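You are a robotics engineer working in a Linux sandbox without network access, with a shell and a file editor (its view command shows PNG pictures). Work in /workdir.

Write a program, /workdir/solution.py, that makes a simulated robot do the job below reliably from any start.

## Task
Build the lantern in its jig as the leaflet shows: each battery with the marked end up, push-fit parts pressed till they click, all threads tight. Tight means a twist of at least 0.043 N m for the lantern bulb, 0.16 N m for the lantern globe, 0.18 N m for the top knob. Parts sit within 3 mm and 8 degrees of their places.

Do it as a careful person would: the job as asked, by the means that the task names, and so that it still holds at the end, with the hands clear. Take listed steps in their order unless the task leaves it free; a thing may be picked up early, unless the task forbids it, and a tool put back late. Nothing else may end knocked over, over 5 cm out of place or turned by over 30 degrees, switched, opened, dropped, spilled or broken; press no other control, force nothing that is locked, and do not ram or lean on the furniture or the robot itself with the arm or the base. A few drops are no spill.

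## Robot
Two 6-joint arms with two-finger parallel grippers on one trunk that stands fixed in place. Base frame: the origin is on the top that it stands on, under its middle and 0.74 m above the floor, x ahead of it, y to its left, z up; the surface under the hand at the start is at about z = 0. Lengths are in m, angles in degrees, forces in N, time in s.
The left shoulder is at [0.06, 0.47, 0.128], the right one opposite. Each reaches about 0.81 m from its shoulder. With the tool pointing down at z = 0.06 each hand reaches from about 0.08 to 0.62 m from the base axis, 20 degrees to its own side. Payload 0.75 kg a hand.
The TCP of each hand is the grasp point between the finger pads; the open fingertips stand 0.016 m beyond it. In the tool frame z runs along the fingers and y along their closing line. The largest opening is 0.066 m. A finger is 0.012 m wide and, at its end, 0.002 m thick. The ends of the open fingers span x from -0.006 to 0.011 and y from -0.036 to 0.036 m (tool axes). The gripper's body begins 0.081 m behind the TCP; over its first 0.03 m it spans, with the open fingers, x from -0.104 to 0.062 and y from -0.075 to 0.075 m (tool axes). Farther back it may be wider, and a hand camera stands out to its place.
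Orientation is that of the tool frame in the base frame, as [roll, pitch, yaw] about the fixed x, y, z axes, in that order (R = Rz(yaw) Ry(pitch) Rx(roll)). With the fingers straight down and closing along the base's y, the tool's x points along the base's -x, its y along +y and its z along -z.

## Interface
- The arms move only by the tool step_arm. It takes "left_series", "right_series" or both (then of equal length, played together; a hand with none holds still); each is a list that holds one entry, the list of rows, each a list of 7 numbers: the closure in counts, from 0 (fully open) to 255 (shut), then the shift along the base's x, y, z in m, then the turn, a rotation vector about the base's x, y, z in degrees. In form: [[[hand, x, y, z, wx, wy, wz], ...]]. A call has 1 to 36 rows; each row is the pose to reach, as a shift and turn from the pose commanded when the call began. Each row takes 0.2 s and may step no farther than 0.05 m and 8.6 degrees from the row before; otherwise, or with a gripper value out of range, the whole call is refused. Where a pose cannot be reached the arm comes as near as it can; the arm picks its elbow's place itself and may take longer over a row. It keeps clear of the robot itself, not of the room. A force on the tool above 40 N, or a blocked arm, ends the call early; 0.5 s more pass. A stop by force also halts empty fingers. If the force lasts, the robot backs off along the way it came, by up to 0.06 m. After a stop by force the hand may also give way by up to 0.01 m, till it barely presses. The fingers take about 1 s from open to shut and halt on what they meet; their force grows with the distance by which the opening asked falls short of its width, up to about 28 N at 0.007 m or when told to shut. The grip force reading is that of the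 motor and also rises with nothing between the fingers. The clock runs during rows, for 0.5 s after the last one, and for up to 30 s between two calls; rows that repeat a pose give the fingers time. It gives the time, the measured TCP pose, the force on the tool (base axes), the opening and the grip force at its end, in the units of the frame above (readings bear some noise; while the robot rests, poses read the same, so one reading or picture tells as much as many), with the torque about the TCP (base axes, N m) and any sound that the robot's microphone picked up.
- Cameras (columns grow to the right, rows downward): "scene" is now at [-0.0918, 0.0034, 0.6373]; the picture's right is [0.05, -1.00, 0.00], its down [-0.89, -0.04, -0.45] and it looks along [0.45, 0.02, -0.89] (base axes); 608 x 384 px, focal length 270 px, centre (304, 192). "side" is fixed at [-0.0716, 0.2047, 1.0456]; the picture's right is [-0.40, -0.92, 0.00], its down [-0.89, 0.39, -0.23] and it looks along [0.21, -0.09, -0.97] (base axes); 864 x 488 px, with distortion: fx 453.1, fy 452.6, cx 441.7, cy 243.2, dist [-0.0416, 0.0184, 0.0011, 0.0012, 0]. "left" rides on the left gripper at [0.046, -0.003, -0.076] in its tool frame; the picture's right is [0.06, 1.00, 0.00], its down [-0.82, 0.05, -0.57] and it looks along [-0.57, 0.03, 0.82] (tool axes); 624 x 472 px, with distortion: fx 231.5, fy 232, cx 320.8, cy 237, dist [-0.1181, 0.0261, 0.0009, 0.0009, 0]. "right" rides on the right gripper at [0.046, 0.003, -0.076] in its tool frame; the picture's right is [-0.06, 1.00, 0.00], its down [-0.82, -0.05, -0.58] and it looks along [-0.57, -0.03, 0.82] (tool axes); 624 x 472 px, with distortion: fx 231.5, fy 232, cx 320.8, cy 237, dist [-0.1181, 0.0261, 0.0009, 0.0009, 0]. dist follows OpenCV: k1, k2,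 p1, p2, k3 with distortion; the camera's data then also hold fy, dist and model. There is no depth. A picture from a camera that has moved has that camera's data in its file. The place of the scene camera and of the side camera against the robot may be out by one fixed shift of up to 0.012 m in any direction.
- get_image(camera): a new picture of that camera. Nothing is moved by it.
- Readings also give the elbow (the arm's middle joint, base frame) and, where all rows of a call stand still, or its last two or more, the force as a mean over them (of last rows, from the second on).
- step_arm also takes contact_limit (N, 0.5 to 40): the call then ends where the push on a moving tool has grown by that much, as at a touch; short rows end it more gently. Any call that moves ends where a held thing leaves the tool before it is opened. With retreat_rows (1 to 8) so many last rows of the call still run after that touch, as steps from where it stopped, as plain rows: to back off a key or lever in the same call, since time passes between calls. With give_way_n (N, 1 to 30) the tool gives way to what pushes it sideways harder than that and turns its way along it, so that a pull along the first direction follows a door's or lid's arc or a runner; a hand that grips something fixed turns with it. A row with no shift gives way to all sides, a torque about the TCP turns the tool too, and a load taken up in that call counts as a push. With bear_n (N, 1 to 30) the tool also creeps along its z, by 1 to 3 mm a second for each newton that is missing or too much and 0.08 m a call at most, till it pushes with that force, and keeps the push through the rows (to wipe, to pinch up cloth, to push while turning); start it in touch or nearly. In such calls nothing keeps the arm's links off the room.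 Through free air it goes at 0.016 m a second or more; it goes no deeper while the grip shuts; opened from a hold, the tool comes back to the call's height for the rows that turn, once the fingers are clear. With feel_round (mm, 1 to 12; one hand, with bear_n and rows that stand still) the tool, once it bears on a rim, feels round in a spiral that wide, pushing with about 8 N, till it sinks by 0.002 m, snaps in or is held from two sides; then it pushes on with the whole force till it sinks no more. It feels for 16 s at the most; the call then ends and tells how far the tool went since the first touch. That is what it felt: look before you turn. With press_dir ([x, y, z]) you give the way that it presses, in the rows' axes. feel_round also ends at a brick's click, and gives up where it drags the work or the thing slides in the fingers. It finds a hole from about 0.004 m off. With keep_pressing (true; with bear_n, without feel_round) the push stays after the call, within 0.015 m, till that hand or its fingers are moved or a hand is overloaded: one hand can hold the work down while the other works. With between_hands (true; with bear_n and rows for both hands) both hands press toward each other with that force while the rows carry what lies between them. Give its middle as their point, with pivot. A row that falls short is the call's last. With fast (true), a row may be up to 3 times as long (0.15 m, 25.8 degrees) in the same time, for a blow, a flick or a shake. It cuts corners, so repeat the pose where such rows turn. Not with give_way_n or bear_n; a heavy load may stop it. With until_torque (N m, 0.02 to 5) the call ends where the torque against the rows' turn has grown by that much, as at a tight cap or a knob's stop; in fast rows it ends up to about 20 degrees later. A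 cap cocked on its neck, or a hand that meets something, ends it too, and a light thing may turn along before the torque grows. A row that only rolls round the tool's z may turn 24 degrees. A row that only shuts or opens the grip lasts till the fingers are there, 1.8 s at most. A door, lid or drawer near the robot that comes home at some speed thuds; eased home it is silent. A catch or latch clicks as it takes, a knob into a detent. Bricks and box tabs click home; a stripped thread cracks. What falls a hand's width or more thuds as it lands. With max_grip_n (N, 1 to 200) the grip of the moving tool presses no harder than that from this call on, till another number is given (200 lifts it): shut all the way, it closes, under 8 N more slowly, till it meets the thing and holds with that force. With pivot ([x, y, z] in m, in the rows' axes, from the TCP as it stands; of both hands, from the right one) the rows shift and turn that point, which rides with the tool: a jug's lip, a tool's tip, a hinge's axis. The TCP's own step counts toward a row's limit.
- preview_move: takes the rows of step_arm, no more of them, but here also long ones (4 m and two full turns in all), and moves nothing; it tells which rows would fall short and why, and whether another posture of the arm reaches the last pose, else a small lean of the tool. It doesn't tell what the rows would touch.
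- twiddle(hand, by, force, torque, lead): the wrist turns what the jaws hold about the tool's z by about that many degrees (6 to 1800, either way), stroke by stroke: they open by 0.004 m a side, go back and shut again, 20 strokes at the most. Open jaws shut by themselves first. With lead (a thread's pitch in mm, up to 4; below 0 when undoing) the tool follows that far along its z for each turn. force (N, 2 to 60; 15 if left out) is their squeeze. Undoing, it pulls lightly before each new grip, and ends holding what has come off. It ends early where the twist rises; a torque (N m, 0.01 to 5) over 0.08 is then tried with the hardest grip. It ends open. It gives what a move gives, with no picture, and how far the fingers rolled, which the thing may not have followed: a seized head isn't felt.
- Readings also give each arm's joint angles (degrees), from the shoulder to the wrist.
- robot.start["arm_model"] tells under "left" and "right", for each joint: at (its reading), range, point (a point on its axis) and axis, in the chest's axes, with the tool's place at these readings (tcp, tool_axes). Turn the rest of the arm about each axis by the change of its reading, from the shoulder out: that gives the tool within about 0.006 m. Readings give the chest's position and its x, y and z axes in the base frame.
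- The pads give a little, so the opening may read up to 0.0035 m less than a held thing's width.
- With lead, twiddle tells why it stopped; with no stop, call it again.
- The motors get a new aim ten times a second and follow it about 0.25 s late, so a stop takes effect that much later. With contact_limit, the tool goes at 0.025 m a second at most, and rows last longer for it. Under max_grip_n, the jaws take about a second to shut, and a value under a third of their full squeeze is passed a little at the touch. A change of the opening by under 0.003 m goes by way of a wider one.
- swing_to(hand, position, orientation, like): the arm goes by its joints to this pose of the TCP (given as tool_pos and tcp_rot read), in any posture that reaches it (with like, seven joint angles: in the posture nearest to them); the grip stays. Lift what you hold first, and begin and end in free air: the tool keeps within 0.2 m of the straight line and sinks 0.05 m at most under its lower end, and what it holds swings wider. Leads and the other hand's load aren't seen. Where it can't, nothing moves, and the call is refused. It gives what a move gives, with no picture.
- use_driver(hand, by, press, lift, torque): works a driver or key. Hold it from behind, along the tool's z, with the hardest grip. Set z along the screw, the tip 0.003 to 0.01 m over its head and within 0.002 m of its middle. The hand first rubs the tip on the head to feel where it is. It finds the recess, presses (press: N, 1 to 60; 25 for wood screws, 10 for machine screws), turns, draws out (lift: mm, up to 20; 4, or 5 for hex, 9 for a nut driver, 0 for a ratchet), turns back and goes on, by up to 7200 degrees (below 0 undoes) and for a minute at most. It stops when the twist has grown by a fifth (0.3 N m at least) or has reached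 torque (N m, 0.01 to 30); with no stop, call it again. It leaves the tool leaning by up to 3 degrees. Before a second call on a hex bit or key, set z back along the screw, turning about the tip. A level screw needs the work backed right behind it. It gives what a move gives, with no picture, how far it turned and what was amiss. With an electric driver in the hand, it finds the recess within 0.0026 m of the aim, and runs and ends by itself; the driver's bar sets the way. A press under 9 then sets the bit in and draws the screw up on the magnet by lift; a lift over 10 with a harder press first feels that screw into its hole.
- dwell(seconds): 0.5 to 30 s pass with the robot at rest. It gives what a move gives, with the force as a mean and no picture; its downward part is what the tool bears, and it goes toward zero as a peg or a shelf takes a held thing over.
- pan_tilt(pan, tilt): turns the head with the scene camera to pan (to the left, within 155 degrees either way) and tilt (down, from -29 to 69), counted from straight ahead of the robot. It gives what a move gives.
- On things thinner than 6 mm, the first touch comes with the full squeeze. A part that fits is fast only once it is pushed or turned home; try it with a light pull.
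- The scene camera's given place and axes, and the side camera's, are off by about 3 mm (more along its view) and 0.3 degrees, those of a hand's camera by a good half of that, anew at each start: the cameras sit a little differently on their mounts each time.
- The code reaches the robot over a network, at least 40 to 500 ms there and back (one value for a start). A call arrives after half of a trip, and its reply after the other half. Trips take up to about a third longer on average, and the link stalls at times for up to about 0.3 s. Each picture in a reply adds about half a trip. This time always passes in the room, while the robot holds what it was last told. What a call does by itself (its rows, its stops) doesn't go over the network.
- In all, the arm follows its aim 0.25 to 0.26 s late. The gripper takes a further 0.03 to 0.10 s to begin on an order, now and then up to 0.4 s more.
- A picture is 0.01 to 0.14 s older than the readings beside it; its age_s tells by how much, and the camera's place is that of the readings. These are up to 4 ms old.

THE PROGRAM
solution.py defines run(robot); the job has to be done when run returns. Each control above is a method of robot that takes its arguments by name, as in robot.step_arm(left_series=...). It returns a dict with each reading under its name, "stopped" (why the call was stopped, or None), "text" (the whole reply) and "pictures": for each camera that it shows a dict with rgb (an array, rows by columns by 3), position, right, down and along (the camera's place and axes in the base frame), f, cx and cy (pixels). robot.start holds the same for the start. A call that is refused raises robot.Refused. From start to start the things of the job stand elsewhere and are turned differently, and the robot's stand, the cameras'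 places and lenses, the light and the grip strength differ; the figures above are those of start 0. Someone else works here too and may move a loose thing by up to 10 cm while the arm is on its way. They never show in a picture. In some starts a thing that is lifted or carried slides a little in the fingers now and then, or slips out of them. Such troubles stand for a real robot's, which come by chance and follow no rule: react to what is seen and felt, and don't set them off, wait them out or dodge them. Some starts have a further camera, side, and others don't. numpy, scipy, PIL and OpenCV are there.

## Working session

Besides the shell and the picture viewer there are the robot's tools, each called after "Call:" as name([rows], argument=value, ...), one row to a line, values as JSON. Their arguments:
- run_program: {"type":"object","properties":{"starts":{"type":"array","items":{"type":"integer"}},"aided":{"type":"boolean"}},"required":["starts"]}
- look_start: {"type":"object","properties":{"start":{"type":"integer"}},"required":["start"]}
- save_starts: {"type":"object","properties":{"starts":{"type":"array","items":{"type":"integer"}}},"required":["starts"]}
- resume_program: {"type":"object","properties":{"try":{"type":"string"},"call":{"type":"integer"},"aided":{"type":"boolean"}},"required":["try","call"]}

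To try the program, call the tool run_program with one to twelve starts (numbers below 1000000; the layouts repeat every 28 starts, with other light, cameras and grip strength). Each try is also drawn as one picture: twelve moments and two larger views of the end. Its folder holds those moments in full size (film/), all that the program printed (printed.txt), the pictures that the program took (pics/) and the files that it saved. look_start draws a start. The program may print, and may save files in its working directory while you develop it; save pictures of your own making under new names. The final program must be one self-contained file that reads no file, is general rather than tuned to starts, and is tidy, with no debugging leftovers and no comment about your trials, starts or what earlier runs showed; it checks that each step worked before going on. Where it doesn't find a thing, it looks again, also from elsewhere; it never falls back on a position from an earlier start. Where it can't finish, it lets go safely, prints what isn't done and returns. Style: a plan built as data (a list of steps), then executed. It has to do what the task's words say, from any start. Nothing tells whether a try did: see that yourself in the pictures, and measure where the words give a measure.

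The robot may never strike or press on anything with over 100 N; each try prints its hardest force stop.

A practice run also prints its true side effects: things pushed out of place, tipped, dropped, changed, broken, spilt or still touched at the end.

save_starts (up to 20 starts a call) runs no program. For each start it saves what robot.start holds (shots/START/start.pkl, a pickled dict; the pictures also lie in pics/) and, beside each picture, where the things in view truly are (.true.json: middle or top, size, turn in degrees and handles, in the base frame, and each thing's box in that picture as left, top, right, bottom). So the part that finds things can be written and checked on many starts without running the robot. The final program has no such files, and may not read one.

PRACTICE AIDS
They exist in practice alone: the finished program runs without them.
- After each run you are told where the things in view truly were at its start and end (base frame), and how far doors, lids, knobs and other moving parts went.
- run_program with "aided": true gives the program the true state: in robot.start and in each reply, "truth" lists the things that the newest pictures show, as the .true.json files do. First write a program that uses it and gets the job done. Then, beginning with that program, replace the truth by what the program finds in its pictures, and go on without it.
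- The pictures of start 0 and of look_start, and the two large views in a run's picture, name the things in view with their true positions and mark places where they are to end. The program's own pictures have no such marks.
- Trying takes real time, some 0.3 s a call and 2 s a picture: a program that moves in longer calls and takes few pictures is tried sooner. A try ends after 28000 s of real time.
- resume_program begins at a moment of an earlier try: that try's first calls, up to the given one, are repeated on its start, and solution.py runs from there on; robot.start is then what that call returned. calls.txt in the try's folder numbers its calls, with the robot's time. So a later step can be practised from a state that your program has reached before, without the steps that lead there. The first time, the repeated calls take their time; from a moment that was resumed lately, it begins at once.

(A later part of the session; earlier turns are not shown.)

```bash
cd /workdir; cat src/c_parts.py src/i_scout.py
```

```text
# ---------------------------------------------------------------- the parts (mm, standing on z = 0)

def corners(offset):
    return [(sx * offset, sy * offset) for sx in (-1, 1) for sy in (-1, 1)]


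def rod(radius, z0, z1, top, side=None, at=(0, 0), **options):
    return Prism(Outline(radius, at), z0, z1, top, side, **options)


def slab(half, z0, z1, top, side=None, at=(0, 0), corner=0.0, **options):
    return Prism(Outline(half, at, corner), z0, z1, top, side, **options)


def bore(size, z0, z1, colour, at=(0, 0)):
    return Outline(size, at), z0, z1, colour


def ring(outer, inner, z0, z1, top, side=None, inside=None, at=(0, 0), **options):
    return rod(outer, z0, z1, top, side, at, holes=[bore(inner, z0, z1, inside or top, at)], **options)


def capped(radius, height, chamfer, colour, hole, inside):
    return [rod(radius, 0, height - chamfer, colour, holes=[bore(hole, 0, 9, inside)]),
            Taper(radius, radius - chamfer, height - chamfer, height, colour, edges='t')]


WELLS, POSTS, LEGS = corners(23), corners(43.3), [(0, -36.2), (0, 36.2)]
BAR_HOLES, BULB_HOLE = [(0, y) for y in (45, 0, -45, -90)], (0, 90)

SHAPES = {
    'base': [
        slab((56.1, 56.1), 3, 37.4, 'yellow', 'ochre', corner=7, edges='t', trust=0.5,
             holes=[bore(16.9, 9.4, 99, 'well', at) for at in WELLS]),
        slab((53.1, 53.1), 37.4, 46, 'yellow', 'ochre', corner=6, edges='th',
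             holes=[bore(16.9, 0, 46, 'ochre', at) for at in WELLS]),
        rod(4.85, 46, 82.6, 'black', edges='tf'),
        slab((68, 78), 0, 3, 'white', edges=''),
        *[rod(8.1, 9.4, 9.9, 'gold', at=at, edges='t') for at in WELLS],
        *[slab(half, 46, 46.1, 'black', at=(x, y), edges='t', trust=0.4) for x, y in corners(43.7)
          for half in [(1.3, 5.5), (5.5, 1.3)][:1 + (x * y < 0)]]],
    'battery': [rod(16, 0, 0.2, 'mirror', edges=''), rod(16.4, 0.2, 45.7, 'red'), rod(16.4, 45.7, 59.6, 'white', edges='tf'),
                rod(11.5, 59.6, 59.7, 'mirror', edges='t'), rod(4.7, 59.7, 61.4, 'mirror', edges='')],
    'disc': [rod(42.2, 0, 3, 'green', edges='tb'), ring(38.3, 27, 3, 3.1, 'gold', inside='green', edges='th'),
             ring(12, 5.2, 3, 15, 'black', inside='pit')],
    'cover': [
        slab((55.4, 55.4), 0, 54.4, 'black', corner=7, edges='tb', trust=0.15),
        ring(26.4, 23.8, 54.4, 68.9, 'yellow', 'ochre', 'well'),
        rod(11.2, 54.4, 88.3, 'white', 'chalk', holes=[bore(5.2, 76, 99, 'black')], edges='tf'),
        Taper(11.2, 10.2, 88.3, 89.3, 'white', holes=[bore(5.2, 76, 89.3, 'black')], edges='th', trust=0.6),
        rod(4, 54.4, 63.4, 'white', at=(-43.3, 0), edges='tf'),
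        *[ring(9.6, 6.1, 54.4, 64, 'yellow', 'ochre', 'well', at) for at in POSTS]],
    'cone': [rod(22.5, 0, 17.6, 'any', holes=[bore(11.25, 0, 17.6, 'gloom')], edges='tb', trust=0.25),
             Taper(22.5, 15.6, 17.6, 26.8, 'mirror', 'any', holes=[bore(11.25, 0, 26.8, 'gloom')], edges='th')],
    'button': capped(8.8, 15, 0.8, 'red', 4.2, 'well'),
    'bulb': [rod(4.85, 0, 11, 'chalk', edges='bf', trust=0.6), Taper(4.85, 8.5, 11, 18, 'cream', edges=''),
             rod(8.5, 18, 31, 'cream'), Taper(8.5, 6, 31, 36.3, 'cream', edges='t')],
    'tube': [rod(14.5, 0, 47.8, 'white', 'mirror', holes=[bore(11.45, 0, 23, 'slate'), bore(11.45, 25, 47.8, 'slate')])],
    'gasket': [ring(30.1, 26.9, 0, 7.8, 'orange')],
    'globe': [rod(29.8, 80, 87.5, 'black'), rod(4, 87.5, 123.3, 'steel', edges='f', trust=0.7),
              ring(30, 27, 0, 6, 'slate', edges='b', trust=0.7), rod(29.5, 6, 80, 'glass', edges='')],
    'bar': [rod(5.95, 0, 102.7, 'mirror', 'any')],
    'hood': [
        slab((56.4, 56.4), 0, 6, 'yellow', 'ochre', corner=7, edges='th',
             holes=[bore(6.7, 0, 6, 'well', at) for at in POSTS]),
        ring(19, 4.4, 6, 18, 'yellow', 'ochre', 'well', edges='h'),
        *[slab((8.75, 8.75), 6, 15, 'black', at=at, holes=[bore((6.2, 6.2), 0, 15, 'black', at)], edges='tbf')
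          for at in LEGS]],
    'washer': [ring(13, 4.5, 0, 7.8, 'blue', inside='pit')],
    'knob': capped(15, 19.8, 1.5, 'black', 4.2, 'pit'),
    'handle': [slab((6.4, 41.8), 64, 75.5, 'black', corner=1), *[slab((6, 6), 0, 64, 'black', at=at) for at in LEGS]],
    'stand': [slab((20.3, 53), 0, 4, 'slate', edges='tb'),
              *[slab((9.5, 9.5), 4, 14, 'slate', at=at, edges='', holes=[bore((7, 7), 0, 14, 'pit', at)]) for at in LEGS]],
    'rack': [slab((19.5, 109.3), 0, 20.5, 'slate',
                  holes=[bore(7.3, 6, 20.5, 'pit', at) for at in BAR_HOLES] + [bore(5.7, 6, 20.5, 'pit', BULB_HOLE)])],
    'leaflet': [slab((1, 217), 0, 297, 'white', edges=''), slab((1, 36), 10, 82, 'yellow', at=(-0.2, -135), edges='tbf')],
}

# width: between the fingers; tips, under: how near the fingertips come to the foot, or from below to the top;
# period: of its symmetry about z (0: round); yaws: directions to hold it from; lying: height of its axis if it lies.
Part = namedtuple('Part', 'width tips under top period yaws lying')
PARTS = {
    'battery': Part(32.8, 39, 39, 61.4, 0, [0], 16.4),
    'disc': Part(24, 4.5, None, 15, 0, [0], None),
    'cover': Part(52.8, 56.5, None, 89.3, 360, range(0, 360, 30), None),
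    'cone': Part(45, 10, 12, 26.8, 0, [0], 22.5),
    'button': Part(17.6, 3, 3, 15, 0, [0], 8.8),
    'bulb': Part(17, 19, None, 36.3, 0, [0], 8.5),
    'tube': Part(29, 26, 26, 47.8, 0, [0], 14.5),
    'gasket': Part(60.2, 1.5, 1.5, 7.8, 0, [0], None),
    'globe': Part(59.6, 70, None, 123.3, 0, [0], 30),
    'bar': Part(12, 80, 80, 103.5, 0, [0], 6),
    'hood': Part(38, 7.8, None, 18, 180, [90], None),
    'washer': Part(26, 1.5, 1.5, 7.8, 0, [0], None),
    'knob': Part(30, 4, 4, 19.8, 0, [0], 15),
    'handle': Part(12.8, 58, None, 75.5, 180, [90], None)}
# mouth: how far above its seat the thread takes (mm); degrees: from there till tight; squeeze: to run it down with.
Thread = namedtuple('Thread', 'mouth degrees torque squeeze')
THREADS = {'bulb': Thread(4, 880, 0.043, 200), 'globe': Thread(7.5, 680, 0.16, 7), 'knob': Thread(8, 2170, 0.18, 12)}
REVERSIBLE = ('tube', 'gasket', 'bar', 'washer')
OVER, ON_SIDE = about(X, 180), about(Y, 90)
CONTENTS = {'rack': [('bar', pose(np.r_[at, 6] * MM)) for at in BAR_HOLES], 'stand': [('handle', pose(Z * 4 * MM))]}


def rests_of(kind):
    """The poses in which a thing can rest on the table at the origin, the upright one first, with their yaw periods."""
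    if kind not in PARTS:
        return [(pose(rot=about(Y, 26 * (kind == 'leaflet'))), 180 if kind == 'stand' else 360)]
    part = PARTS[kind]
    rests = [(pose(), part.period)]
    if kind not in REVERSIBLE + ('cover', 'globe'):
        rests.append((pose(Z * part.top * MM, OVER), part.period))
    if kind == 'bar':
        rests.append((pose(Z * 6 * MM), 0))
    if part.lying:
        rests.append((pose(np.array([-part.top / 2, 0, part.lying]) * MM, ON_SIDE), 180 if kind in REVERSIBLE else 360))
    return rests


def finger_shape(width):
    outline = [(-3, -0.3, 16.3), (9.5, -0.3, 16.3), (-3, 2.5, 16.3), (9.5, 2.5, 16.3),
               (-15, -0.3, -60), (28, -0.3, -60), (-15, 32, -60), (28, 32, -60)]
    return [Hull([(x, side * (width / MM / 2 + y), z) for x, y, z in outline], 'finger') for side in (-1, 1)]


# Things are sought in rounds, so that those already found cannot pass for others.
ROUNDS = (('cover', 'hood', 'disc', 'rack', 'stand'), ('leaflet',), ('globe', 'battery', 'gasket', 'washer', 'knob'),
          ('button', 'bulb', 'tube', 'cone', 'bar', 'handle'))
NEARLY_SYMMETRIC = {'cover': 90, 'hood': 90, 'rack': 180}
# Tool poses to calibrate in: the place from the base's foot; yaw from the arm's heading, lean and roll.
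CALIBRATION = {
    'left': [(-0.05, -0.05, 0.19, 0, 0, 0), (0, 0.2, 0.24, -45, 45, 25), (-0.1, 0.05, 0.19, 45, 45, 0),
             (0.1, 0.2, 0.24, 0, 25, -25), (-0.1, 0, 0.19, 90, 45, 0), (-0.2, 0.15, 0.24, 0, 45, 25),
             (0, 0.1, 0.19, 0, 45, 0), (-0.1, 0.2, 0.24, 0, 45, -25)],
    'right': [(-0.05, -0.1, 0.24, 0, 25, 25), (-0.1, -0.1, 0.19, -45, 45, 0), (0.05, -0.25, 0.24, 45, 45, 0),
              (-0.05, -0.2, 0.24, 45, 45, -25), (0, -0.15, 0.24, -90, -25, 25), (-0.05, -0.05, 0.19, 0, 45, 0),
              (0.05, -0.25, 0.24, 0, 45, 25), (-0.15, -0.2, 0.24, 45, 25, -25)]}
BEHIND_LEAFLET = slab((100, 232), -100, 297, 'white', at=(84, 0))
ANY_PART = Body([slab((340, 650), 0, 125, 'table', at=(300, 0))], pose())


def with_contents(thing):
    return [thing] + [Thing(part, thing.where @ at) for part, at in CONTENTS.get(thing.kind, [])]


def best_views(body, views, others):
    """The few views that show most of a body."""
    def nearness(view):
        local = apply(inverse(view.where), body.ball[0])
        pixel = view.image_of(local)
        return (local[2] > 0.03 and view.inside(pixel, 10) and pixel[1] < view.last_row) / np.linalg.norm(local)

    near = [view for view in sorted(views, key=nearness, reverse=True)[:7] if nearness(view)]
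    return sorted(near, key=lambda view: -nearness(view) * len(Edges(view, body, others)) ** 2)[:3]


class Scout:
    """Finds the things and keeps track of where they are; mistakes holds where a kind seemed to be, but was not."""

    def __init__(self, cell):
        self.cell, self.missing, self.looks = cell, [], 0
        self.visited, self.hints, self.mistakes = [], [], []

    def begin(self, kinds):
        """Finds the base, calibrates both arms on it, and maps these kinds of things."""
        cell = self.cell
        cell.unsure = [ANY_PART, self.backdrop(0.49)]
        base = self.find_base()
        cell.things.append(base)
        cell.unsure = [ANY_PART, self.backdrop(base.where[0, 3] + 0.2)]
        views = self.calibrate(base)
        next_bench = [slab((270, 250), 0, 60, 'table', at=(380, -690)), slab((60, 220), 0, 280, 'white', at=(590, -760))]
        cell.fixtures.append(Body(next_bench, pose(Y * base.where[1, 3])))
        views += self.look_around(Chart(views, cell.obstacles()), 12)
        self.missing = [Thing(kind, base.where) for kind in kinds]
        self.search(list(self.missing), views, rounds=6)
        if not cell.all('leaflet'):
            cell.fixtures.append(cell.unsure[1])
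        cell.unsure = []

    @staticmethod
    def backdrop(x):
        return Body([slab((20, 700), 0, 300, 'white')], pose((x, -0.1, 0), about(Y, 20)))

    def find_base(self):
        for pan, tilt in ((None, None), (10, 60), (30, 50), (-15, 50)):
            if pan is not None:
                for arm in self.cell.arms:
                    self.cell.park(arm)
                self.cell.robot.pan_tilt(pan=pan, tilt=tilt)
            view = self.cell.picture('scene', self.cell.arms)
            for _, spot in Chart([view], self.cell.fixtures[1:]).matches(Thing('base', pose()), range(-40, 41, 10), 3):
                fit = Fit(Thing('base', spot), [view], spread((8, 8, 6), (0.5, 0.5, 6)), reaches=(5, 4, 2.5, 2))
                if fit.count > 100 and fit.agreement > 0.75:
                    foot = view.eye + (fit.where[:3, 3] - view.eye) * view.eye[2] / (view.eye - fit.where[:3, 3])[2]
                    return Thing('base', upright(*foot[:2], heading(fit.where[:3, 0])))
        raise Trouble('the base is nowhere to be seen')

    def calibrate(self, base):
        cell, calibration, views = self.cell, Calibration(self.cell, base), []
        for arm in cell.arms:
            cell.park(cell.other(arm))
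            outward, taken = unit((base.where[:3, 3] - arm.link.shoulder) * (1, 1, 0)), 0
            for *offset, yaw, lean, roll in CALIBRATION[arm.name]:
                rot = tool_down(heading(outward) + yaw, lean, roll)
                tools = [pose(base.where[:3, 3] + offset - back * outward + up * Z, rot)
                         for back in (0, 0.04, 0.08, 0.12, 0.16) for up in (0, 0.02, 0.04, 0.07)]
                if cell.reach_any(arm, tools):
                    views.append(cell.look(arm))
                    taken += calibration.add(views[-1])
            if taken < 3:
                raise Trouble(f"the {arm.name} hand's camera does not recognise the base")
        for view in views:
            view.where = view.arm.camera_at(view.q)
        return views

    def look_at(self, point):
        """A view of a point of the table, from another side each time; None if no arm gets there."""
        cell = self.cell
        self.visited.append(point)
        for arm in sorted(cell.arms, key=lambda arm: np.linalg.norm(point - arm.link.shoulder)):
            tools, outward = [], heading(point - arm.link.shoulder)
            for aside, lean, height in product(np.roll((0, 50, -50, 100, -100), -(self.looks % 3)), (0, 15, 30, 45), (0.27, 0.33)):
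                eye = point + about(Z, outward + aside) @ (-height * np.tan(np.radians(lean + 13)), 0, height)
                rot = tool_down(outward + aside, lean)
                tools.append(pose(eye - rot @ arm.mount[:3, 3], rot))
            if any(arm.posture(tool, margin=0.05) is not None for tool in tools):
                cell.park(cell.other(arm))
                if cell.reach_any(arm, tools):
                    return cell.look(arm)
        return None

    def look_around(self, chart, count, near=None, radius=0.1):
        """New views of the places that the chart knows least, above all round a point."""
        reach = np.min([np.linalg.norm(TABLE - arm.link.shoulder[:2], axis=-1) for arm in self.cell.arms], axis=0)
        wanted = np.float32((reach < 0.68) & IN_REACH)
        for body in chart.known:
            for height in np.arange(0, top_of(body), 0.07):
                wanted *= distance_to(body, GROUND + height * Z) > 0.015
        if near is not None:
            wanted *= np.exp(-0.5 * (np.linalg.norm(TABLE - near[:2], axis=-1) / radius) ** 2)
        views = []
        for _ in range(count):
            blind = cv2.GaussianBlur(wanted / (1 + (chart.weights[0] / 0.8) ** 2), (0, 0), 0.04 / PITCH) * (wanted > 0)
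            for point in self.visited:
                blind[np.linalg.norm(GROUND - point, axis=-1) < 0.07] *= 0.1
            if near is None and views and blind.max() < 0.3:
                break
            view = self.look_at(GROUND[np.unravel_index(blind.argmax(), blind.shape)])
            if view:
                views.append(view)
                chart.add(view)
        return views

    def look_closer(self, count):
        """New views of the places that were most like something missing."""
        views = []
        for _, point in sorted(self.hints, key=lambda hint: -hint[0]):
            if len(views) < count and all(np.linalg.norm(point - seen) > 0.04 for seen in self.visited):
                views += filter(None, [self.look_at(point)])
        return views

    def examine(self, kind, where, views):
        """How clearly the views show a thing near a pose or near one that looks much the same (0 to 1), and its pose."""
        known, solids = self.cell.obstacles(), group(with_contents(Thing(kind, pose()))).solids

        def fitted(where, reaches=(9, 6, 4, 2.5, 2), chosen=None):
            body = Body(solids, where)
            prior = level_spread(where, (5, 5, 0.4), (0.3, 0.3, 5))
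            return Fit(body, chosen or best_views(body, views, known), prior, known, reaches=reaches)

        def refined(fit):
            shifts = [0 * X] * (0.2 < fit.agreement < 0.8) + [5 * X, -5 * X, 5 * Y, -5 * Y] * (0.35 < fit.agreement < 0.75)
            return max([fit] + [fitted(shifted(fit.where, shift * MM)) for shift in shifts], key=lambda fit: fit.agreement)

        def best_twin(fit, shifts):
            chosen = [sighting.view for sighting in fit.sightings]
            twins = [fitted(fit.where @ pose(Y * shift * MM, about(Z, yaw)), (4, 2), chosen)
                     for yaw, shift in product(range(0, 360, NEARLY_SYMMETRIC[kind]), shifts)]
            return max(twins, key=lambda twin: twin.agreement + likeness(Body(solids, twin.where), chosen, known)[0])

        fit = fitted(where)
        if fit.agreement > 0.2 and kind in NEARLY_SYMMETRIC:
            fit = best_twin(refined(best_twin(fit, (0, 45, -45) if kind == 'rack' else [0])), [0])
        else:
            fit = refined(fit)
        return fit.agreement * min(fit.count / 25, 1), fit.where

    def best_pose(self, kind, chart, views, upright_only):
        """How clearly the views show a thing of this kind at its likeliest pose, and that thing; None if nowhere."""
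        spots, tried = [], []
        for rest, period in rests_of(kind)[:1 if upright_only else None]:
            yaws = range(-6, 7, 3) if kind == 'leaflet' else range(0, NEARLY_SYMMETRIC.get(kind, period) or 1, 10)
            matches = chart.matches(Thing(kind, rest), yaws, 20)
            spots += [(score, spot @ rest) for score, spot in matches if score > (0.25 if kind == 'leaflet' else 0.45)]
        spots += [(0.5, t.where @ at) for t in self.cell.things for part, at in CONTENTS.get(t.kind, []) if part == kind]
        ruled_out = self.cell.obstacles() + [Body([BEHIND_LEAFLET], t.where) for t in self.cell.all('leaflet')]
        ruled_out += [Body([rod(12, -12, 12, 'table')], pose(point)) for other, point in self.mistakes if other == kind]

        def possible(where):
            return all(distance_to(other, Thing(kind, where).ball[0]) > 0 for other in ruled_out)

        best, found = 0, (0, None)
        for score, where in sorted(spots, key=lambda spot: -spot[0]):
            if score + 1.35 > best and possible(where):
                clarity, fitted = self.examine(kind, where, views)
                tried.append((score + clarity, Thing(kind, where).ball[0] * (1, 1, 0)))
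                if clarity > 0.55 and score + 1.5 * clarity > best and possible(fitted):
                    best, found = score + 1.5 * clarity, (clarity, Thing(kind, fitted))
        self.hints += tried * (not best)
        return found

    def assign(self, things, views, upright_only):
        """Gives missing things the places at which the views show them, the clearest first."""
        chart, offers = Chart(views, self.cell.obstacles()), {}
        while things:
            for thing in things:
                offers[thing.kind] = offers.get(thing.kind) or self.best_pose(thing.kind, chart, views, upright_only)
            thing = max(things, key=lambda thing: offers[thing.kind][0])
            if not offers[thing.kind][1]:
                return
            thing.where = offers.pop(thing.kind)[1].where
            things.remove(thing)
            self.missing.remove(thing)
            self.cell.things += with_contents(thing)
            offers = {kind: (clarity, rival) for kind, (clarity, rival) in offers.items()
                      if not rival or distance_to(thing, rival.ball[0]) > 0}

    def search(self, things, views, rounds, near=None):
        """Puts missing things back on the map, with more views while any of them is not found."""
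        for attempt in range(rounds):
            self.hints = []
            for kinds in ROUNDS:
                wanted = [thing for thing in things if thing.kind in kinds and thing in self.missing]
                if wanted:
                    self.assign(wanted, views, upright_only=near is None and not attempt)
            if attempt == rounds - 1 or not any(thing in self.missing for thing in things):
                return
            self.looks += 1
            views = views + self.look_closer(1 + attempt // 2)
            views += self.look_around(Chart(views, self.cell.obstacles()), 2 + attempt // 2, near, 0.07 * (1 + attempt))

    def find_again(self, things, near, views=(), rounds=6):
        """Takes things off the map and looks for them, first round a point."""
        cell = self.cell
        for arm in cell.arms:
            cell.rise(arm, ANY_PART)
        for thing in things:
            if thing in cell.things:
                cell.things.remove(thing)
                self.missing.append(thing)
        cell.unsure, self.visited = [ANY_PART], []
        try:
            views = list(views) + self.look_around(Chart(views, cell.obstacles()), 2, near, 0.06)
            self.search(things, views, rounds, near)
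        finally:
            cell.unsure = []

    def sighted(self, things, view, reaches=(0, 25)):
        """Tells whether a view shows some things close to where they were together, and corrects their places."""
        others, body = self.cell.obstacles(*things), group(things)
        lean = 2 if body.where[2, 2] > 0.9 and body.where[2, 3] > 3 * MM else 0.3
        for reach in reaches:
            start = swung_to_match(view, body, reach, others) if reach else None
            turning = 1.5 if len(things) > 1 else 3 + reach / 3
            prior = level_spread(body.where, (3 + reach / 3, 3 + reach / 3, 0.4), (lean, lean, turning))
            fit = Fit(body, [view], prior, others, start, (9, 6, 4, 2.5, 2))
            needed = 0.5 if likeness(Body(body.solids, fit.where), [view], others)[0] > 0.25 else 0.7
            if fit.count >= 12 and fit.agreement > needed + reach / 250:
                for thing in things:
                    thing.where = fit.where @ inverse(body.where) @ thing.where
                return True
        return False

    def displaced(self, view, near):
        """The loose parts near a point that a view should show, but doesn't."""
        gone = []
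        for thing in self.cell.things:
            if thing.kind in PARTS and not (thing.fitted or thing.elusive) and np.linalg.norm(thing.ball[0] - near) < 0.16:
                others = self.cell.obstacles(thing)
                match, pixels = likeness(thing, [view], others)
                if pixels > 300 and match < 0.35:
                    gone += [thing] * bool(Fit(thing, [view], level_spread(thing.where, 1.5, 1), others).agreement < 0.4)
        return gone

    def check(self, thing, view):
        """Measures a loose thing's place; it and its neighbours are sought if they have moved. Tells if all was well."""
        holder = self.cell.holder_with(thing)
        in_holder = bool(holder) and self.sighted(holder, view, (0, 15))
        seen = self.sighted([thing], view, [0] if in_holder else (0, 25))
        thing.elusive |= in_holder and not seen
        gone = [other for other in self.displaced(view, thing.ball[0]) if other is not thing]
        gone += [thing] * (not seen and not thing.elusive)
        if gone:
            middles = [other.ball[0] for other in gone]
            self.find_again(gone, middles[-1], [view], rounds=4)
            for other, middle in zip(gone, middles):
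                other.elusive = np.linalg.norm(other.ball[0] - middle) < 6 * MM
                self.restore(other)
        return not gone

    def restore(self, thing):
        """Keeps a thing on the map that a search did not find."""
        if thing in self.missing:
            self.missing.remove(thing)
            self.cell.things.append(thing)

    def track(self, host, view):
        """Follows the lantern as it shifts in its jig, or a holder on the table; returns its pose as this view has it."""
        cell = self.cell
        if host is cell.base:
            members, prior = cell.lantern(), spread((0.6, 0.6, 0.1), (0.05, 0.05, 0.4))
        else:
            members, prior = cell.filled(host), spread((2, 2, 0.1), (0.05, 0.05, 1))
        fit = Fit(group(members), [view], prior, cell.obstacles(*members))
        if fit.count < 40 or fit.agreement < 0.4:
            return host.where
        move = fit.where @ inverse(host.where)
        for member in members:
            member.where = move @ member.where
        return fit.seen_at[0]
```

```bash
cd /workdir; cat src/h_cell.py src/j_route.py; cat x/log.py mk.sh lg.sh hb.sh
```

```text
# ---------------------------------------------------------------- the robot at its table

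class Thing(Body):
    """A part or a fixture, with what is known of its place.

    elusive: it stays on the map although a view missed it; misses: how often the fingers did not find it there;
    failures: how often each arm and hold went wrong with it.
    """

    def __init__(self, kind, where):
        super().__init__(list(SHAPES[kind]), where)
        self.kind, self.fitted, self.elusive, self.misses, self.failures = kind, False, False, 0, Counter()


class Cell:
    """Both arms, the cameras and the things on the table; unsure holds the spaces in which anything may stand."""

    def __init__(self, robot):
        self.robot = robot
        self.left, self.right = Arm(robot, 'left'), Arm(robot, 'right')
        self.arms = [self.left, self.right]
        self.things, self.unsure = [], []
        self.fixtures = [Body([rod(52, 0, 75, 'black'), rod(30, 0, 500, 'black'),
                               rod(40, 250, 700, 'black', at=(-60, 0))], pose())]
        self.fixtures += [Body([rod(108, 0, 25, 'black'), rod(85, 0, 72, 'black'), rod(58, 0, 160, 'black')],
                               upright(*arm.link.shoulder[:2])) for arm in self.arms]

    def other(self, arm):
        return self.right if arm is self.left else self.left

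    def all(self, kind):
        return [t for t in self.things if t.kind == kind]

    @property
    def base(self):
        return self.all('base')[0]

    def obstacles(self, *but):
        """The fixtures, and the things that no hand holds."""
        return self.fixtures + [t for t in self.things if t not in (*but, self.left.held, self.right.held)]

    def lantern(self):
        """The base and what has been fitted to it."""
        return [self.base] + [t for t in self.things if t.fitted]

    def filled(self, holder):
        """A holder and what stands in it."""
        parts = [t for t in self.obstacles() if t in self.things and t.kind in PARTS]
        return [holder] + [t for t in parts if distance_to(holder, t.where[:3, 3]) < 2 * MM and t.where[2, 2] > 0.9]

    def holder_with(self, thing):
        """The holder in which a thing stands and all that stands in it; empty if the thing is in none."""
        groups = [self.filled(holder) for holder in self.things if holder.kind in CONTENTS]
        return next((members for members in groups if thing in members), [])

    def balls(self, arm, postures, width=None, load=True):
        hand = hand_balls(arm.width if width is None else width)
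        if arm.held and load:
            hand = np.vstack([hand, load_balls(Body(arm.held.solids, arm.in_hand))])
        postures = np.atleast_2d(postures)
        return arm_balls(arm.link, postures + arm.offsets(postures[-1], arm.error), hand)

    def room(self, arm, postures, width=None, spare=(), grasping=False):
        """The gap that the arm leaves to anything in each of these postures.

        When grasping, the load, the other arm and the gap between fingers and table don't count,
        and all but the fingers have to keep farther off.
        """
        centres, radii = self.balls(arm, postures, width, not grasping)
        wary = radii + 8 * MM * grasping * (np.arange(len(radii)) >= FINGER_BALLS)
        least = clearance(centres, wary, self.unsure + self.obstacles(*spare))
        least = np.minimum(least, (centres[..., 2] - radii)[:, FINGER_BALLS * grasping:].min(axis=1))
        least = np.minimum(least, clearance(centres[:, :HAND_BALLS], radii[:HAND_BALLS] + GUARD + arm.wariness, [arm.foot]))
        if not grasping:
            others, sizes = self.balls(self.other(arm), self.other(arm).q)
            apart = np.linalg.norm(centres[:, None, ::8] - others[0, ::8, None], axis=-1).min(axis=(1, 2))
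            for i in np.flatnonzero(apart < 0.25):
                least[i] = min(least[i], (cdist(centres[i], others[0]) - radii[:, None] - sizes).min())
        return least

    def waypoints(self, arm, goal):
        """Postures above the arm and above its goal, and drawn-in ones between the two."""
        found = [arm.posture(shifted(arm.tool_at(q), Z * up), q) for q in (arm.q, goal) for up in (0.03, 0.07, 0.12, 0.2)]
        wrists = ((0.5, 0.32), (0.44, 0.39), (0.4, 0.26), (0.34, 0.42), (0.28, 0.34), (0.54, 0.25))
        for share, (radius, height), aside in product((0, 0.5, 1), wrists, (0, -25, 25)):
            q = arm.q + share * (goal - arm.q)
            wrist = arm.link.shoulder + about(Z, aside) @ spin(2, arm.link.sense * q[0]) @ (radius, 0, height)
            rot = about(Z, aside) @ arm.link.tool(q)[:3, :3]
            for rot in [rot] + [swing(rot[:, 2], -Z) @ rot] * bool(rot[2, 2] > -0.9):
                found.append(arm.posture(pose(wrist + HAND * rot[:, 2], rot), q))
        return [q for q in found if q is not None]

    def way(self, arm, goal, wanted=0.025):
        """A short series of postures that leads to the goal with room to spare."""
        nodes = np.array([arm.q, goal] + self.waypoints(arm, goal))
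        ends, end_rooms = arm.link.tool(nodes[:2])[:, :3, 3], self.room(arm, nodes[:2])

        def shortfall(postures):
            eased = np.minimum(0.9 * end_rooms, end_rooms - MM) + 0.2 * cdist(arm.link.tool(postures)[:, :3, 3], ends)
            return np.maximum(np.minimum(eased.min(axis=1), wanted) - self.room(arm, postures), 0)

        nodes = nodes[shortfall(nodes) < 5 * MM]
        effort = nodes * (1, 1, 1, 0.3, 0.5, 0.2)
        costs, checked = cdist(effort, effort) + 0.1, set()
        while True:
            total, before = shortest_path(costs, indices=0, return_predecessors=True)
            if not np.isfinite(total[1]):
                raise Trouble(f'the {arm.name} arm finds no free way')
            path = [1]
            while path[0]:
                path.insert(0, before[path[0]])
            unchecked = set(zip(path, path[1:])) - checked
            if not unchecked:
                return list(nodes[path[1:]])
            for a, b in unchecked:
                count = int((np.abs(nodes[b] - nodes[a]) / (0.03, 0.03, 0.03, 0.08, 0.06, 0.15)).max()) + 3
                short = shortfall(np.linspace(nodes[a], nodes[b], count)).max() / MM
                costs[a, b] += np.inf if short > 15 else (short / 5) ** 2
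            checked |= unchecked

    @insisting
    def travel(self, arm, goal):
        """Takes the arm to a posture on a way that keeps clear of everything."""
        if goal is None:
            raise Trouble(f'the {arm.name} arm cannot reach there')
        arm.follow(self.way(arm, goal))

    def reach_any(self, arm, tools):
        """Travels to the first of these tool poses that has room; tells whether there was one."""
        for tool in tools:
            goal = arm.posture(tool, margin=0.05)
            if goal is not None and self.room(arm, [goal])[0] > 0.03:
                self.travel(arm, goal)
                return True
        return False

    def rise(self, arm, space):
        """Takes an arm up out of a space."""
        for q in [arm.q] + self.waypoints(arm, arm.q):
            if clearance(*self.balls(arm, q), [space])[0] > 0.01:
                if q is arm.q:
                    return
                if self.room(arm, [q])[0] > 0.01:
                    return self.travel(arm, q)

    def park(self, arm):
        """Takes an arm out of the way, to its own side."""
        outward = 10 * np.sign(arm.link.shoulder[1])
        at = arm.link.shoulder * (1, 1, 0) + about(Z, outward) @ (0.3, 0, 0.26)
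        goal = arm.posture(pose(at, tool_down(outward)))
        if np.abs(goal - arm.q).max() > 0.15:
            self.travel(arm, goal)

    def picture(self, camera, arms):
        """A new picture, in which these arms may be in the way."""
        view = View(self.robot.get_image(camera=camera)['pictures'][camera])
        for arm in arms:
            centres, radii = self.balls(arm, arm.q)
            view.robot_balls += zip(centres[0], radii + 5 * MM)
        return view

    def look(self, arm):
        """A new picture from a hand's camera, placed by the arm's calibration."""
        view = self.picture(arm.name, [self.other(arm)])
        exact = arm.link.joints(view.where @ inverse(arm.mount), arm.q)
        arm.q = view.q = arm.q if exact is None else exact
        view.arm, view.where, view.doubt = arm, arm.camera_at(arm.q), spread(0.5, 0.2)
        view.hands, view.last_row = [Body(finger_shape(arm.width), arm.tool)], 0.55 * view.size[1]
        return view


class Calibration:
    """Finds the arms' errors and the base's place from pictures of the base taken in many postures."""

    def __init__(self, cell, base):
        self.cell, self.base, self.first_guess, self.records = cell, base, base.where, []
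        arm = np.r_[np.radians([1, 1, 1, 3, 3, 3, 0.15]), np.full(3, 1.5 * MM), np.radians([0.2] * 3)]
        self.scale = np.r_[arm, arm, 15 * MM, 15 * MM, 0.7 * MM, np.radians([0.05, 0.05, 3])]
        self.expected = np.r_[cell.left.error, cell.right.error, np.zeros(6)]
        self.state, self.cov = self.expected.copy(), np.diag(self.scale ** 2)

    def predict(self, arm, q, state):
        """The base's pose in a hand camera's frame."""
        error = state[:13] if arm is self.cell.left else state[13:26]
        return inverse(arm.camera_at(q, error)) @ nudged(self.first_guess, state[26:])

    def slopes(self, arm, q):
        here = self.predict(arm, q, self.state)
        out = np.zeros((6, len(self.state)))
        for i in np.r_[np.arange(13) + 13 * (arm is self.cell.right), 26:32]:
            out[:, i] = gap(here, self.predict(arm, q, self.state + 1e-6 * np.eye(len(self.state))[i])) / 1e-6
        return here, out

    def add(self, view):
        """Takes in one picture; tells whether the base was recognised in it."""
        _, slopes = self.slopes(view.arm, view.q)
        prior = slopes @ self.cov @ slopes.T + spread(0.3, 0.15)
        unsure = np.sqrt(np.trace(prior[:3, :3])) * view.focal[0] / np.linalg.norm(view.eye - self.base.where[:3, 3])
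        start = swung_to_match(view, self.base, min(8 + 3 * unsure, 60))
        fit = Fit(self.base, [view.exact()], prior, start=start, reaches=(9, 6, 4, 2.5, 2))
        if fit.count < 60 or fit.agreement < 0.55:
            return False
        lhs, rhs = fit.sightings[0].equations(fit.where)
        damping = np.linalg.inv(np.eye(6) + lhs @ spread(0.2, 0.08))
        self.records.append((view.arm, view.q, inverse(view.where) @ fit.where, damping @ lhs, damping @ rhs))
        self.solve()
        return True

    def solve(self):
        for _ in range(2):
            lhs, rhs = np.diag(self.scale ** -2), (self.state - self.expected) / self.scale ** 2
            self.misfits = []
            for arm, q, seen, h, g in self.records:
                here, slopes = self.slopes(arm, q)
                miss = gap(seen, here)
                self.misfits.append(np.sqrt(miss @ h @ miss / 6))
                weight = 1 if seen is self.records[-1][2] and not _ else 1 / (1 + (self.misfits[-1] / 4) ** 2)
                lhs += weight * slopes.T @ h @ slopes
                rhs += weight * slopes.T @ (h @ miss + g)
            self.cov = np.linalg.inv(lhs)
            self.state -= self.cov @ rhs
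        self.cell.left.error, self.cell.right.error = self.state[:13].copy(), self.state[13:26].copy()
        self.base.where = nudged(self.first_guess, self.state[26:])



# ---------------------------------------------------------------- choosing hands, holds and stops

LEANS = (0, 15, 30, 45, 52, 60, 90, -15, -38, -45)
PAD = np.array([3, 0, 10]) * MM
TIP_CORNERS = np.array([(x, y, 16.3) for x in (-3.5, 10) for y in (-1, 1)]) * MM

Hold = namedtuple('Hold', 'in_hand lean cost')
Grasp = namedtuple('Grasp', 'arm number hold source target last cost')


def opening_for(kind, play):
    return min((PARTS[kind].width + 2 * play) * MM, FULL_OPENING)


def holds_of(kind):
    """The ways to hold a part: from either end, straight or leaning about the fingers' closing line."""
    part, holds = PARTS[kind], []
    ends = [(pose(), part.tips)] + [(pose(Z * part.top * MM, OVER), part.under)] * bool(part.under)
    for (end, tips), yaw, lean in product(ends, part.yaws, LEANS):
        rot, (cos, sin) = tool_down(yaw, lean), np.abs(about(Z, lean)[:2, 0])
        pad = PAD * (lean != 0 or kind not in THREADS, 1, 1)
        tool = pose(Z * (tips + 6 * cos + 6.5 * sin) * MM - rot @ pad, rot)
        holds.append(Hold(inverse(end @ tool), lean, abs(lean) / 60 + 0.1 * (lean < 0)))
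        short = 6.3 * sin + 7 * cos + 1.2 - (part.lying or np.inf)
        if short > 0 and not -30 < lean < 50:
            tool = shifted(tool, -X * np.sign(lean) * short * MM)
            holds.append(Hold(inverse(end @ tool), lean, holds[-1].cost + 0.3))
    return holds


class Place:
    """A pose in which a part can rest.

    entry: how far above it (mm) the part begins to slide in; clear: how far above it the part is free;
    host: the thing that takes the part in; leans: those allowed there; cost: of stopping there on the way.
    """

    def __init__(self, where, entry=0.0, clear=0.0, host=None, leans=LEANS, cost=0.0):
        self.where, self.entry, self.clear = where, entry, max(entry, clear)
        self.host, self.leans, self.cost = host, leans, cost

    def posed(self, where):
        return Place(where, self.entry, self.clear, self.host)


class Router:
    """Finds the cheapest series of grasps that takes a thing to a place, if need be by way of stops."""

    def __init__(self, cell, thing):
        self.cell, self.thing, self.part = cell, thing, PARTS[thing.kind]
        self.holds = holds_of(thing.kind)

    def access(self, arm, place, hold, opening):
        """The risk of this hold at this place, and the equivalent pose of the part for which it is least."""
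        heights = np.array([0, 5, 15, 35, max(45, place.clear + 25)])
        choices = []
        for angle in range(0, 360, self.part.period or 15):
            where = place.where @ pose(rot=about(Z, angle))
            tool = where @ inverse(hold.in_hand)
            if tool[2, 2] > -0.45 or abs(tool[2, 1]) > 0.3:
                continue
            if apply(tool, TIP_CORNERS * (1, opening / MM / 2, 1))[:, 2].min() < 0.8 * MM:
                continue
            q = arm.posture(tool, margin=0.06)
            if q is not None:
                choices.append((0.03 * q[5] ** 2 + 0.1 * q[3] ** 2 + 0.4 * (q[4] < 0.4), angle, where, tool))
        best = np.inf, None
        for strain, _, where, tool in sorted(choices):
            if strain > best[0] - 0.05:
                break
            postures = [arm.posture(shifted(tool, Z * height * MM), margin=0.06 * (height < 30)) for height in heights]
            if all(q is not None for q in postures):
                room = self.cell.room(arm, postures, opening, [self.thing], grasping=True) / MM
                tightness = np.maximum(1 - room / np.minimum(7 + heights / 4, 17), 0)
                risk = strain + 0.4 * (postures[-1][2] < 0.6) + 1.5 * tightness @ tightness
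                if room.min() > 0.3 and risk < best[0]:
                    best = risk, where
        return best

    def table(self, place, play=6):
        """Cost and pose for every arm and hold that works at a place."""
        found = {}
        for arm, (number, hold) in product(self.cell.arms, enumerate(self.holds)):
            if hold.lean in place.leans:
                risk, where = self.access(arm, place, hold, opening_for(self.thing.kind, play))
                if where is not None:
                    found[arm, number] = risk + (hold.cost + self.thing.failures[arm, number] + 1) / 2, where
        return found

    def free_spots(self):
        """The roomiest spots of the table: between the arms, and before the left one."""
        grid = np.mgrid[0.1:0.44:0.01, -0.16:0.4:0.01].reshape(2, -1).T
        bodies = self.cell.obstacles(self.thing)
        room = np.min([distance_to(body, np.c_[grid, np.full(len(grid), z)]) - z / 4
                       for body in bodies for z in (0.002, 0.08)], axis=0) - self.thing.ball[1]
        far = np.array([np.linalg.norm(grid - arm.link.shoulder[:2], axis=1) for arm in self.cell.arms])
        room[far.min(axis=0) < 0.27], spots = -1, []
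        for reach in (far.max(axis=0), far.max(axis=0), far.max(axis=0) - 0.04, far.max(axis=0) - 0.08, far[0], far[0]):
            score = np.minimum(room, 0.04) - np.maximum(reach - 0.54, 0) - 0.02 * reach
            for spot in spots:
                score[np.linalg.norm(grid - spot, axis=1) < 0.04] = -1
            if room[score.argmax()] > 0.006:
                spots.append(grid[score.argmax()])
        return spots

    def stops(self):
        kind, part, stops = self.thing.kind, self.part, []
        for spot in self.free_spots():
            if kind != 'bar':
                stops.append(Place(upright(*spot), cost=1.5 * (kind in ('bulb', 'handle'))))
            if kind == 'handle':
                stops += [Place(upright(*spot, yaw), cost=1.5) for yaw in (45, 90, 135)]
            if kind == 'battery':
                stops.append(Place(pose((*spot, part.top * MM), OVER)))
            if part.lying:
                lying = pose((-part.top / 2 * MM, 0, part.lying * MM), ON_SIDE)
                stops += [Place(upright(*spot, yaw) @ lying, cost=0.5) for yaw in range(0, 360, 45)]
        for rack in self.cell.all('rack'):
            for x, y in {'bar': BAR_HOLES, 'bulb': [BULB_HOLE]}.get(kind, []):
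                where = rack.where @ pose((x * MM, y * MM, 6 * MM))
                if all(np.linalg.norm((t.where - where)[:2, 3]) > 0.015 for t in self.cell.obstacles(rack)):
                    stops.append(Place(where, 14, host=rack, cost=0.8))
        return stops

    def source(self, goal=None):
        where = self.thing.where
        if goal and np.linalg.norm((where - goal.where)[:2, 3]) < 0.01:
            return Place(where, clear=max(goal.clear - (where - goal.where)[2, 3] / MM, 0))
        holder = self.cell.holder_with(self.thing)
        return Place(where, 14, host=holder[0]) if holder else Place(where)

    def effort(self, place=None):
        """The cost of the best grasp at a place, or where the thing is."""
        return min((cost for cost, _ in self.table(place or self.source()).values()), default=np.inf)

    def refuge(self, arm, places):
        """The best of some places to leave the thing at as it lies in a hand, or None."""
        hold = Hold(arm.in_hand, 0, 0)
        offers = [(*self.access(arm, place, hold, opening_for(self.thing.kind, 3)), place) for place in places]
        risk, where, place = min(offers, key=lambda offer: offer[0] + offer[2].cost, default=(np.inf, None, None))
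        return place.posed(where) if np.isfinite(risk) else None

    def first_grasp(self, goal):
        """The grasp with which the best route begins, or None."""
        source = self.source(goal)
        places, tables = [source, goal], [self.table(source), self.table(goal, 2.5)]
        if not all(tables):
            return None

        def leg(a, b):
            return min([(tables[a][key][0] + tables[b][key][0] + places[b].cost, order, key)
                        for order, key in enumerate(tables[a]) if key in tables[b]], default=(np.inf, 0, None))

        if leg(0, 1)[0] > 1.2 + sum(min(cost for cost, _ in table.values()) for table in tables):
            places += self.stops()
            tables += [self.table(place) for place in places[2:]]
        costs = np.array([[leg(a, b)[0] for b in range(len(places))] for a in range(len(places))])
        to_go = shortest_path(costs.T, indices=1)
        then = 1 + int(np.argmin((costs[0] + to_go)[1:]))
        cost, _, key = leg(0, then)
        if not np.isfinite(cost + to_go[then]):
            return None
        ends = [places[i].posed(tables[i][key][1]) for i in (0, then)]
        return Grasp(*key, self.holds[key[1]], *ends, then == 1, cost + to_go[then])


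# ================================================================ dev harness
import pickle, time, io, os, glob, traceback, builtins
np.set_printoptions(precision=1, suppress=True, linewidth=220)
DEV = dict(fitter=None, robot=None, step=0, log=None, fits=[], t0=time.time())
def note(*a):
    r = DEV['robot']
    if DEV['log'] is None: DEV['log'] = open('log.txt', 'w', buffering=1) if r and not getattr(r, 'offline', 0) else __import__('sys').stdout
    builtins.print('%4d' % (r.n if r else 0), *a, file=DEV['log'])
def print(*a):
    note('PRINT', *a); builtins.print(DEV['robot'].n if DEV['robot'] else '', *a)
class Proxy:
    offline = 0
    def __init__(s, robot, n=0): s.robot, s.n, s.start, s.Refused, s.clock, s.truth = robot, n, robot.start, robot.Refused, 0, None
    def __getattr__(s, name):
        def call(**kw):
            r = getattr(s.robot, name)(**kw); s.n += 1; s.clock = r.get('clock', s.clock)
            if name != 'get_image':
                extra = [l for l in r['text'].split('\n') if l and not l.startswith(('clock', 'left_', 'right_', 'chest', 'head', 'left joints', 'right joints', 'stops so far'))]
                if extra: note('   >>', ' | '.join(extra)[:260])
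            elif 'truth' in r:
                tr = r['truth']; s.truth = tr['things'] if isinstance(tr, dict) else tr
            return r
        return call
class Pk(pickle.Pickler):
    def persistent_id(s, o):
        if isinstance(o, Proxy): return ('robot',)
        if isinstance(o, type) and globals().get(o.__name__) is o and o.__module__ not in ('collections', 'builtins'): return ('cls', o.__name__)
        if isinstance(o, Prism):
            for k, v in SHAPES.items():
                for i, x in enumerate(v):
                    if x is o: return ('solid', k, i)
class Unpk(pickle.Unpickler):
    def persistent_load(s, p):
        if p[0] == 'solid': return SHAPES[p[1]][min(p[2], len(SHAPES[p[1]]) - 1)]
        return DEV['robot'] if p[0] == 'robot' else globals()[p[1]]
def snapshot(name):
    if getattr(DEV['robot'], 'offline', 0): return
    os.makedirs('snap', exist_ok=True); r = DEV['robot']
    with open('snap/%s.pkl' % name, 'wb') as f: Pk(f).dump(dict(fitter=DEV['fitter'], n=r.n, step=DEV['step'], truth=r.truth, fits=DEV['fits']))
def restore(path):
    st = Unpk(open(path, 'rb')).load(); DEV.update(fitter=st['fitter'], step=st['step']); DEV['robot'].n = st['n']
    for t in st['fitter'].cell.things + st['fitter'].scout.missing:
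        t.solids = list(SHAPES[t.kind]); t.__dict__.pop('extent', None); t.__dict__.setdefault('elusive', False); t.__dict__.setdefault('misses', 0)
        t.where = pose(t.where[:3, 3], Rotation.from_matrix(t.where[:3, :3]).as_matrix())
    st['fitter'].scout.__dict__.setdefault('mistakes', [])
    return st
def hook(cls, name, after=None, before=None):
    f = getattr(cls, name)
    def g(self, *a, **k):
        pre = before(self, *a, **k) if before else None; c0 = time.process_time()
        out = f(self, *a, **k); DEV['cpu'] = time.process_time() - c0
        if after: after(self, out, pre, *a, **k)
        return out
    setattr(cls, name, g)
LAST = []
def _fit(self, out, pre, body, views, *a, **k):
    self.first = body.where.copy(); LAST.append(self); del LAST[:-12]
hook(Fit, '__init__', _fit)
def fs(f, rot=None):
    rot = f.first[:3, :3] if rot is None else rot
    return '%s%s a%.2f/%d' % (rot @ f.step[:3] / MM, np.degrees(rot @ f.step[3:]), f.agreement, f.count)
def clr(self, *a, **k): LAST.clear()
def xyz(w): return '%s t%.0f y%.0f' % (np.round(w[:3, 3] / MM), angle_between(w[:3, 2], Z), heading(w[:3, 0] if abs(w[2, 2]) > .7 else w[:3, 2]))
hook(Cell, 'look', lambda s, v, p, arm: snapshot('%04d' % DEV['robot'].n))
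hook(Calibration, 'add', lambda s, ok, p, v: note('cal', v.arm.name, ok, fs(LAST[-1]), np.round(getattr(s, 'misfits', [0])[-1], 1)))
hook(Scout, 'calibrate', lambda s, o, p, b: note('errors', *[(np.degrees(a.error[:7]), a.error[7:10] / MM) for a in s.cell.arms], xyz(b.where)))
hook(Scout, 'look_at', lambda s, v, p, pt: note('look_at', pt / MM, v and v.arm.name))
hook(Scout, 'best_pose', lambda s, w, p, kind, *a, **k: note('best', kind, w[1] and xyz(w[1].where), '%.2f' % w[0], 'cpu %.0f' % DEV['cpu']))
hook(Scout, 'find_again', None, lambda s, things, near, *a, **k: note('FIND', [t.kind for t in things], near / MM))
hook(Scout, 'sighted', lambda s, w, p, t, *a, **k: note(' sighted', t[0].kind, w, *map(fs, LAST)), clr)
hook(Scout, 'displaced', lambda s, g, p, v, n: (g or LAST) and note(' displaced', [t.kind for t in g], *[xyz(f.first) + fs(f) for f in LAST]), clr)
hook(Scout, 'track', lambda s, w, p, h, v: note(' ' + h.kind, fs(LAST[-1]), 'seen', (w - h.where)[:3, 3] / MM))
hook(Leg, 'head_for', lambda s, w, p, pl, ih: s.tried and note('REFUGE', xyz(pl.where)))
hook(Leg, 'lower_to_table', lambda s, w, p: note('LAID DOWN'))
def _leg(s, o, p, st):
    if not o: return note('NO ROUTE', [xyz(t.where) for t in s.loose(st)])
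    g = s.leg.grasp; note('LEG', st.kind, g.arm.name, 'hold', g.number, 'lean', g.hold.lean, 'cost %.1f' % g.cost, xyz(g.source.where), '->', 'SEAT' if g.last else xyz(g.target.where), 'cpu %.0f' % DEV['cpu'])
hook(Fitter, 'choose', _leg)
hook(Fitter, 'way_out', lambda s, g, p, st: note('WAY OUT', g and (g.thing.kind, g.arm.name, g.grasp.hold.lean, xyz(g.goal)), 'cpu %.0f' % DEV['cpu']))
def _hold(s, v, p):
    d = inverse(s.grasp.hold.in_hand); rel = s.arm.in_hand @ d
    note(' hold', (apply(rel, PAD) - PAD) / MM, np.degrees(turn_of(rel[:3, :3])), 'SLID' * (s.anchor is not p), *['a%.2f/%d' % (f.agreement, f.count) for f in LAST], 'w %.1f' % (s.arm.width / MM))
hook(Leg, 'measure_hold', _hold, lambda s: (LAST.clear(), s.anchor)[1])
def off(s): return (apply(s.arm.tool @ s.arm.in_hand, s.foot) - apply(s.goal, s.foot)) / MM
hook(Leg, 'align', lambda s, o, p, *a, **k: note(' aligned', off(s), 'F', s.arm.force))
TRACE = []
_straight = Arm.straight
def straight(self, tool, free=True):
    _straight(self, tool, free)
    if not free: TRACE.append('%.1f:%.0fN' % (self.miss(tool)[2] / -MM, self.force[2]))
Arm.straight = straight
hook(Leg, 'lower', lambda s, o, p, *a: note(' lower', o, off(s), 'lags', *TRACE, s.arm.heard or ''), lambda s, *a: TRACE.clear())
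hook(Fitter, 'confirm', lambda s, o, p: note(' confirm', o, fs(LAST[-1])))
hook(Fitter, 'press', lambda s, o, p, pt: note(' press', pt / MM))
TW = []
hook(Screwing, 'roll', lambda s, o, p, d: d > 0 and TW.append('%.0f:%.2f' % (d, o)))
def _tw(s, o, p): note(' screw', s.turned, o, 'idle %.3f' % np.median(s.idle), *TW); TW.clear()
hook(Screwing, 'run_down', _tw); hook(Screwing, 'pull_tight', _tw)
def _step(s, st):
    snapshot('step%02d' % DEV['step']); note('== STEP', DEV['step'], st.kind, 'clock %.0f real %.0f cpu %.0f' % (DEV['robot'].clock, time.time() - DEV['t0'], time.process_time()))
def _done(s, *a): DEV['step'] += 1
hook(Fitter, 'carry_out', _done, _step)
RESUME, UNTIL = globals().get('RESUME'), globals().get('UNTIL', 99)
def run(robot):
    DEV['robot'] = robot = Proxy(robot)
    try:
        if RESUME:
            restore(glob.glob('/workdir/runs/%s/snap/%s.pkl' % RESUME)[0]); fitter = DEV['fitter']
            for a in fitter.cell.arms: c = a.command; a.read(robot.start)
        else:
            DEV['fitter'] = fitter = Fitter(Scout(Cell(robot)))
            fitter.scout.begin(ON_THE_TABLE); note('missing', [t.kind for t in fitter.scout.missing])
        for step in PLAN[DEV['step']:UNTIL]:
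            if step.bulky: fitter.make_room(PLAN[DEV['step']:])
            fitter.carry_out(step)
    except Trouble as trouble:
        print('Stopped:', trouble)
    except Exception:
        note(traceback.format_exc()); builtins.print(traceback.format_exc()[-300:]); return
    snapshot('end'); fitter.stand_clear()
    print('steps done', DEV['step'], 'clock %.0f real %.0f cpu %.0f' % (robot.clock, time.time() - DEV['t0'], time.process_time()))
#!/bin/bash
# mk.sh [UNTIL] [RUN SNAP]  -> dev build
cd /workdir; echo > /tmp/opt.py
[ -n "$1" ] && echo "UNTIL = $1" >> /tmp/opt.py
[ -n "$2" ] && echo "RESUME = ('$2', '$3')" >> /tmp/opt.py
python3 build.py src/z_run.py /tmp/opt.py x/log.py
#!/bin/bash
# lg.sh RUN_start from to [width]
awk -v a=${2:-0} -v b=${3:-99999} '$1+0>=a && $1+0<=b' /workdir/runs/$1/log.txt | grep -v "^ *[0-9]* cal " | sed 's/  */ /g; s/\[ /[/g; s/ \]/]/g; s/\. / /g; s/\.\]/]/g; s/-0 /0 /g' | cut -c1-${4:-170}
export K=battery
(timeout 570 python3 t32.py /tmp/h1.pkl 041_start22 041_start23 041_start25 041_start26 040_start16 040_start4 040_start14 &  timeout 570 python3 t32.py /tmp/h2.pkl 041_start27 041_start1 041_start3 041_start4 040_start17 040_start20 041_start24; wait); python3 t33.py /tmp/h1.pkl /tmp/h2.pkl
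```

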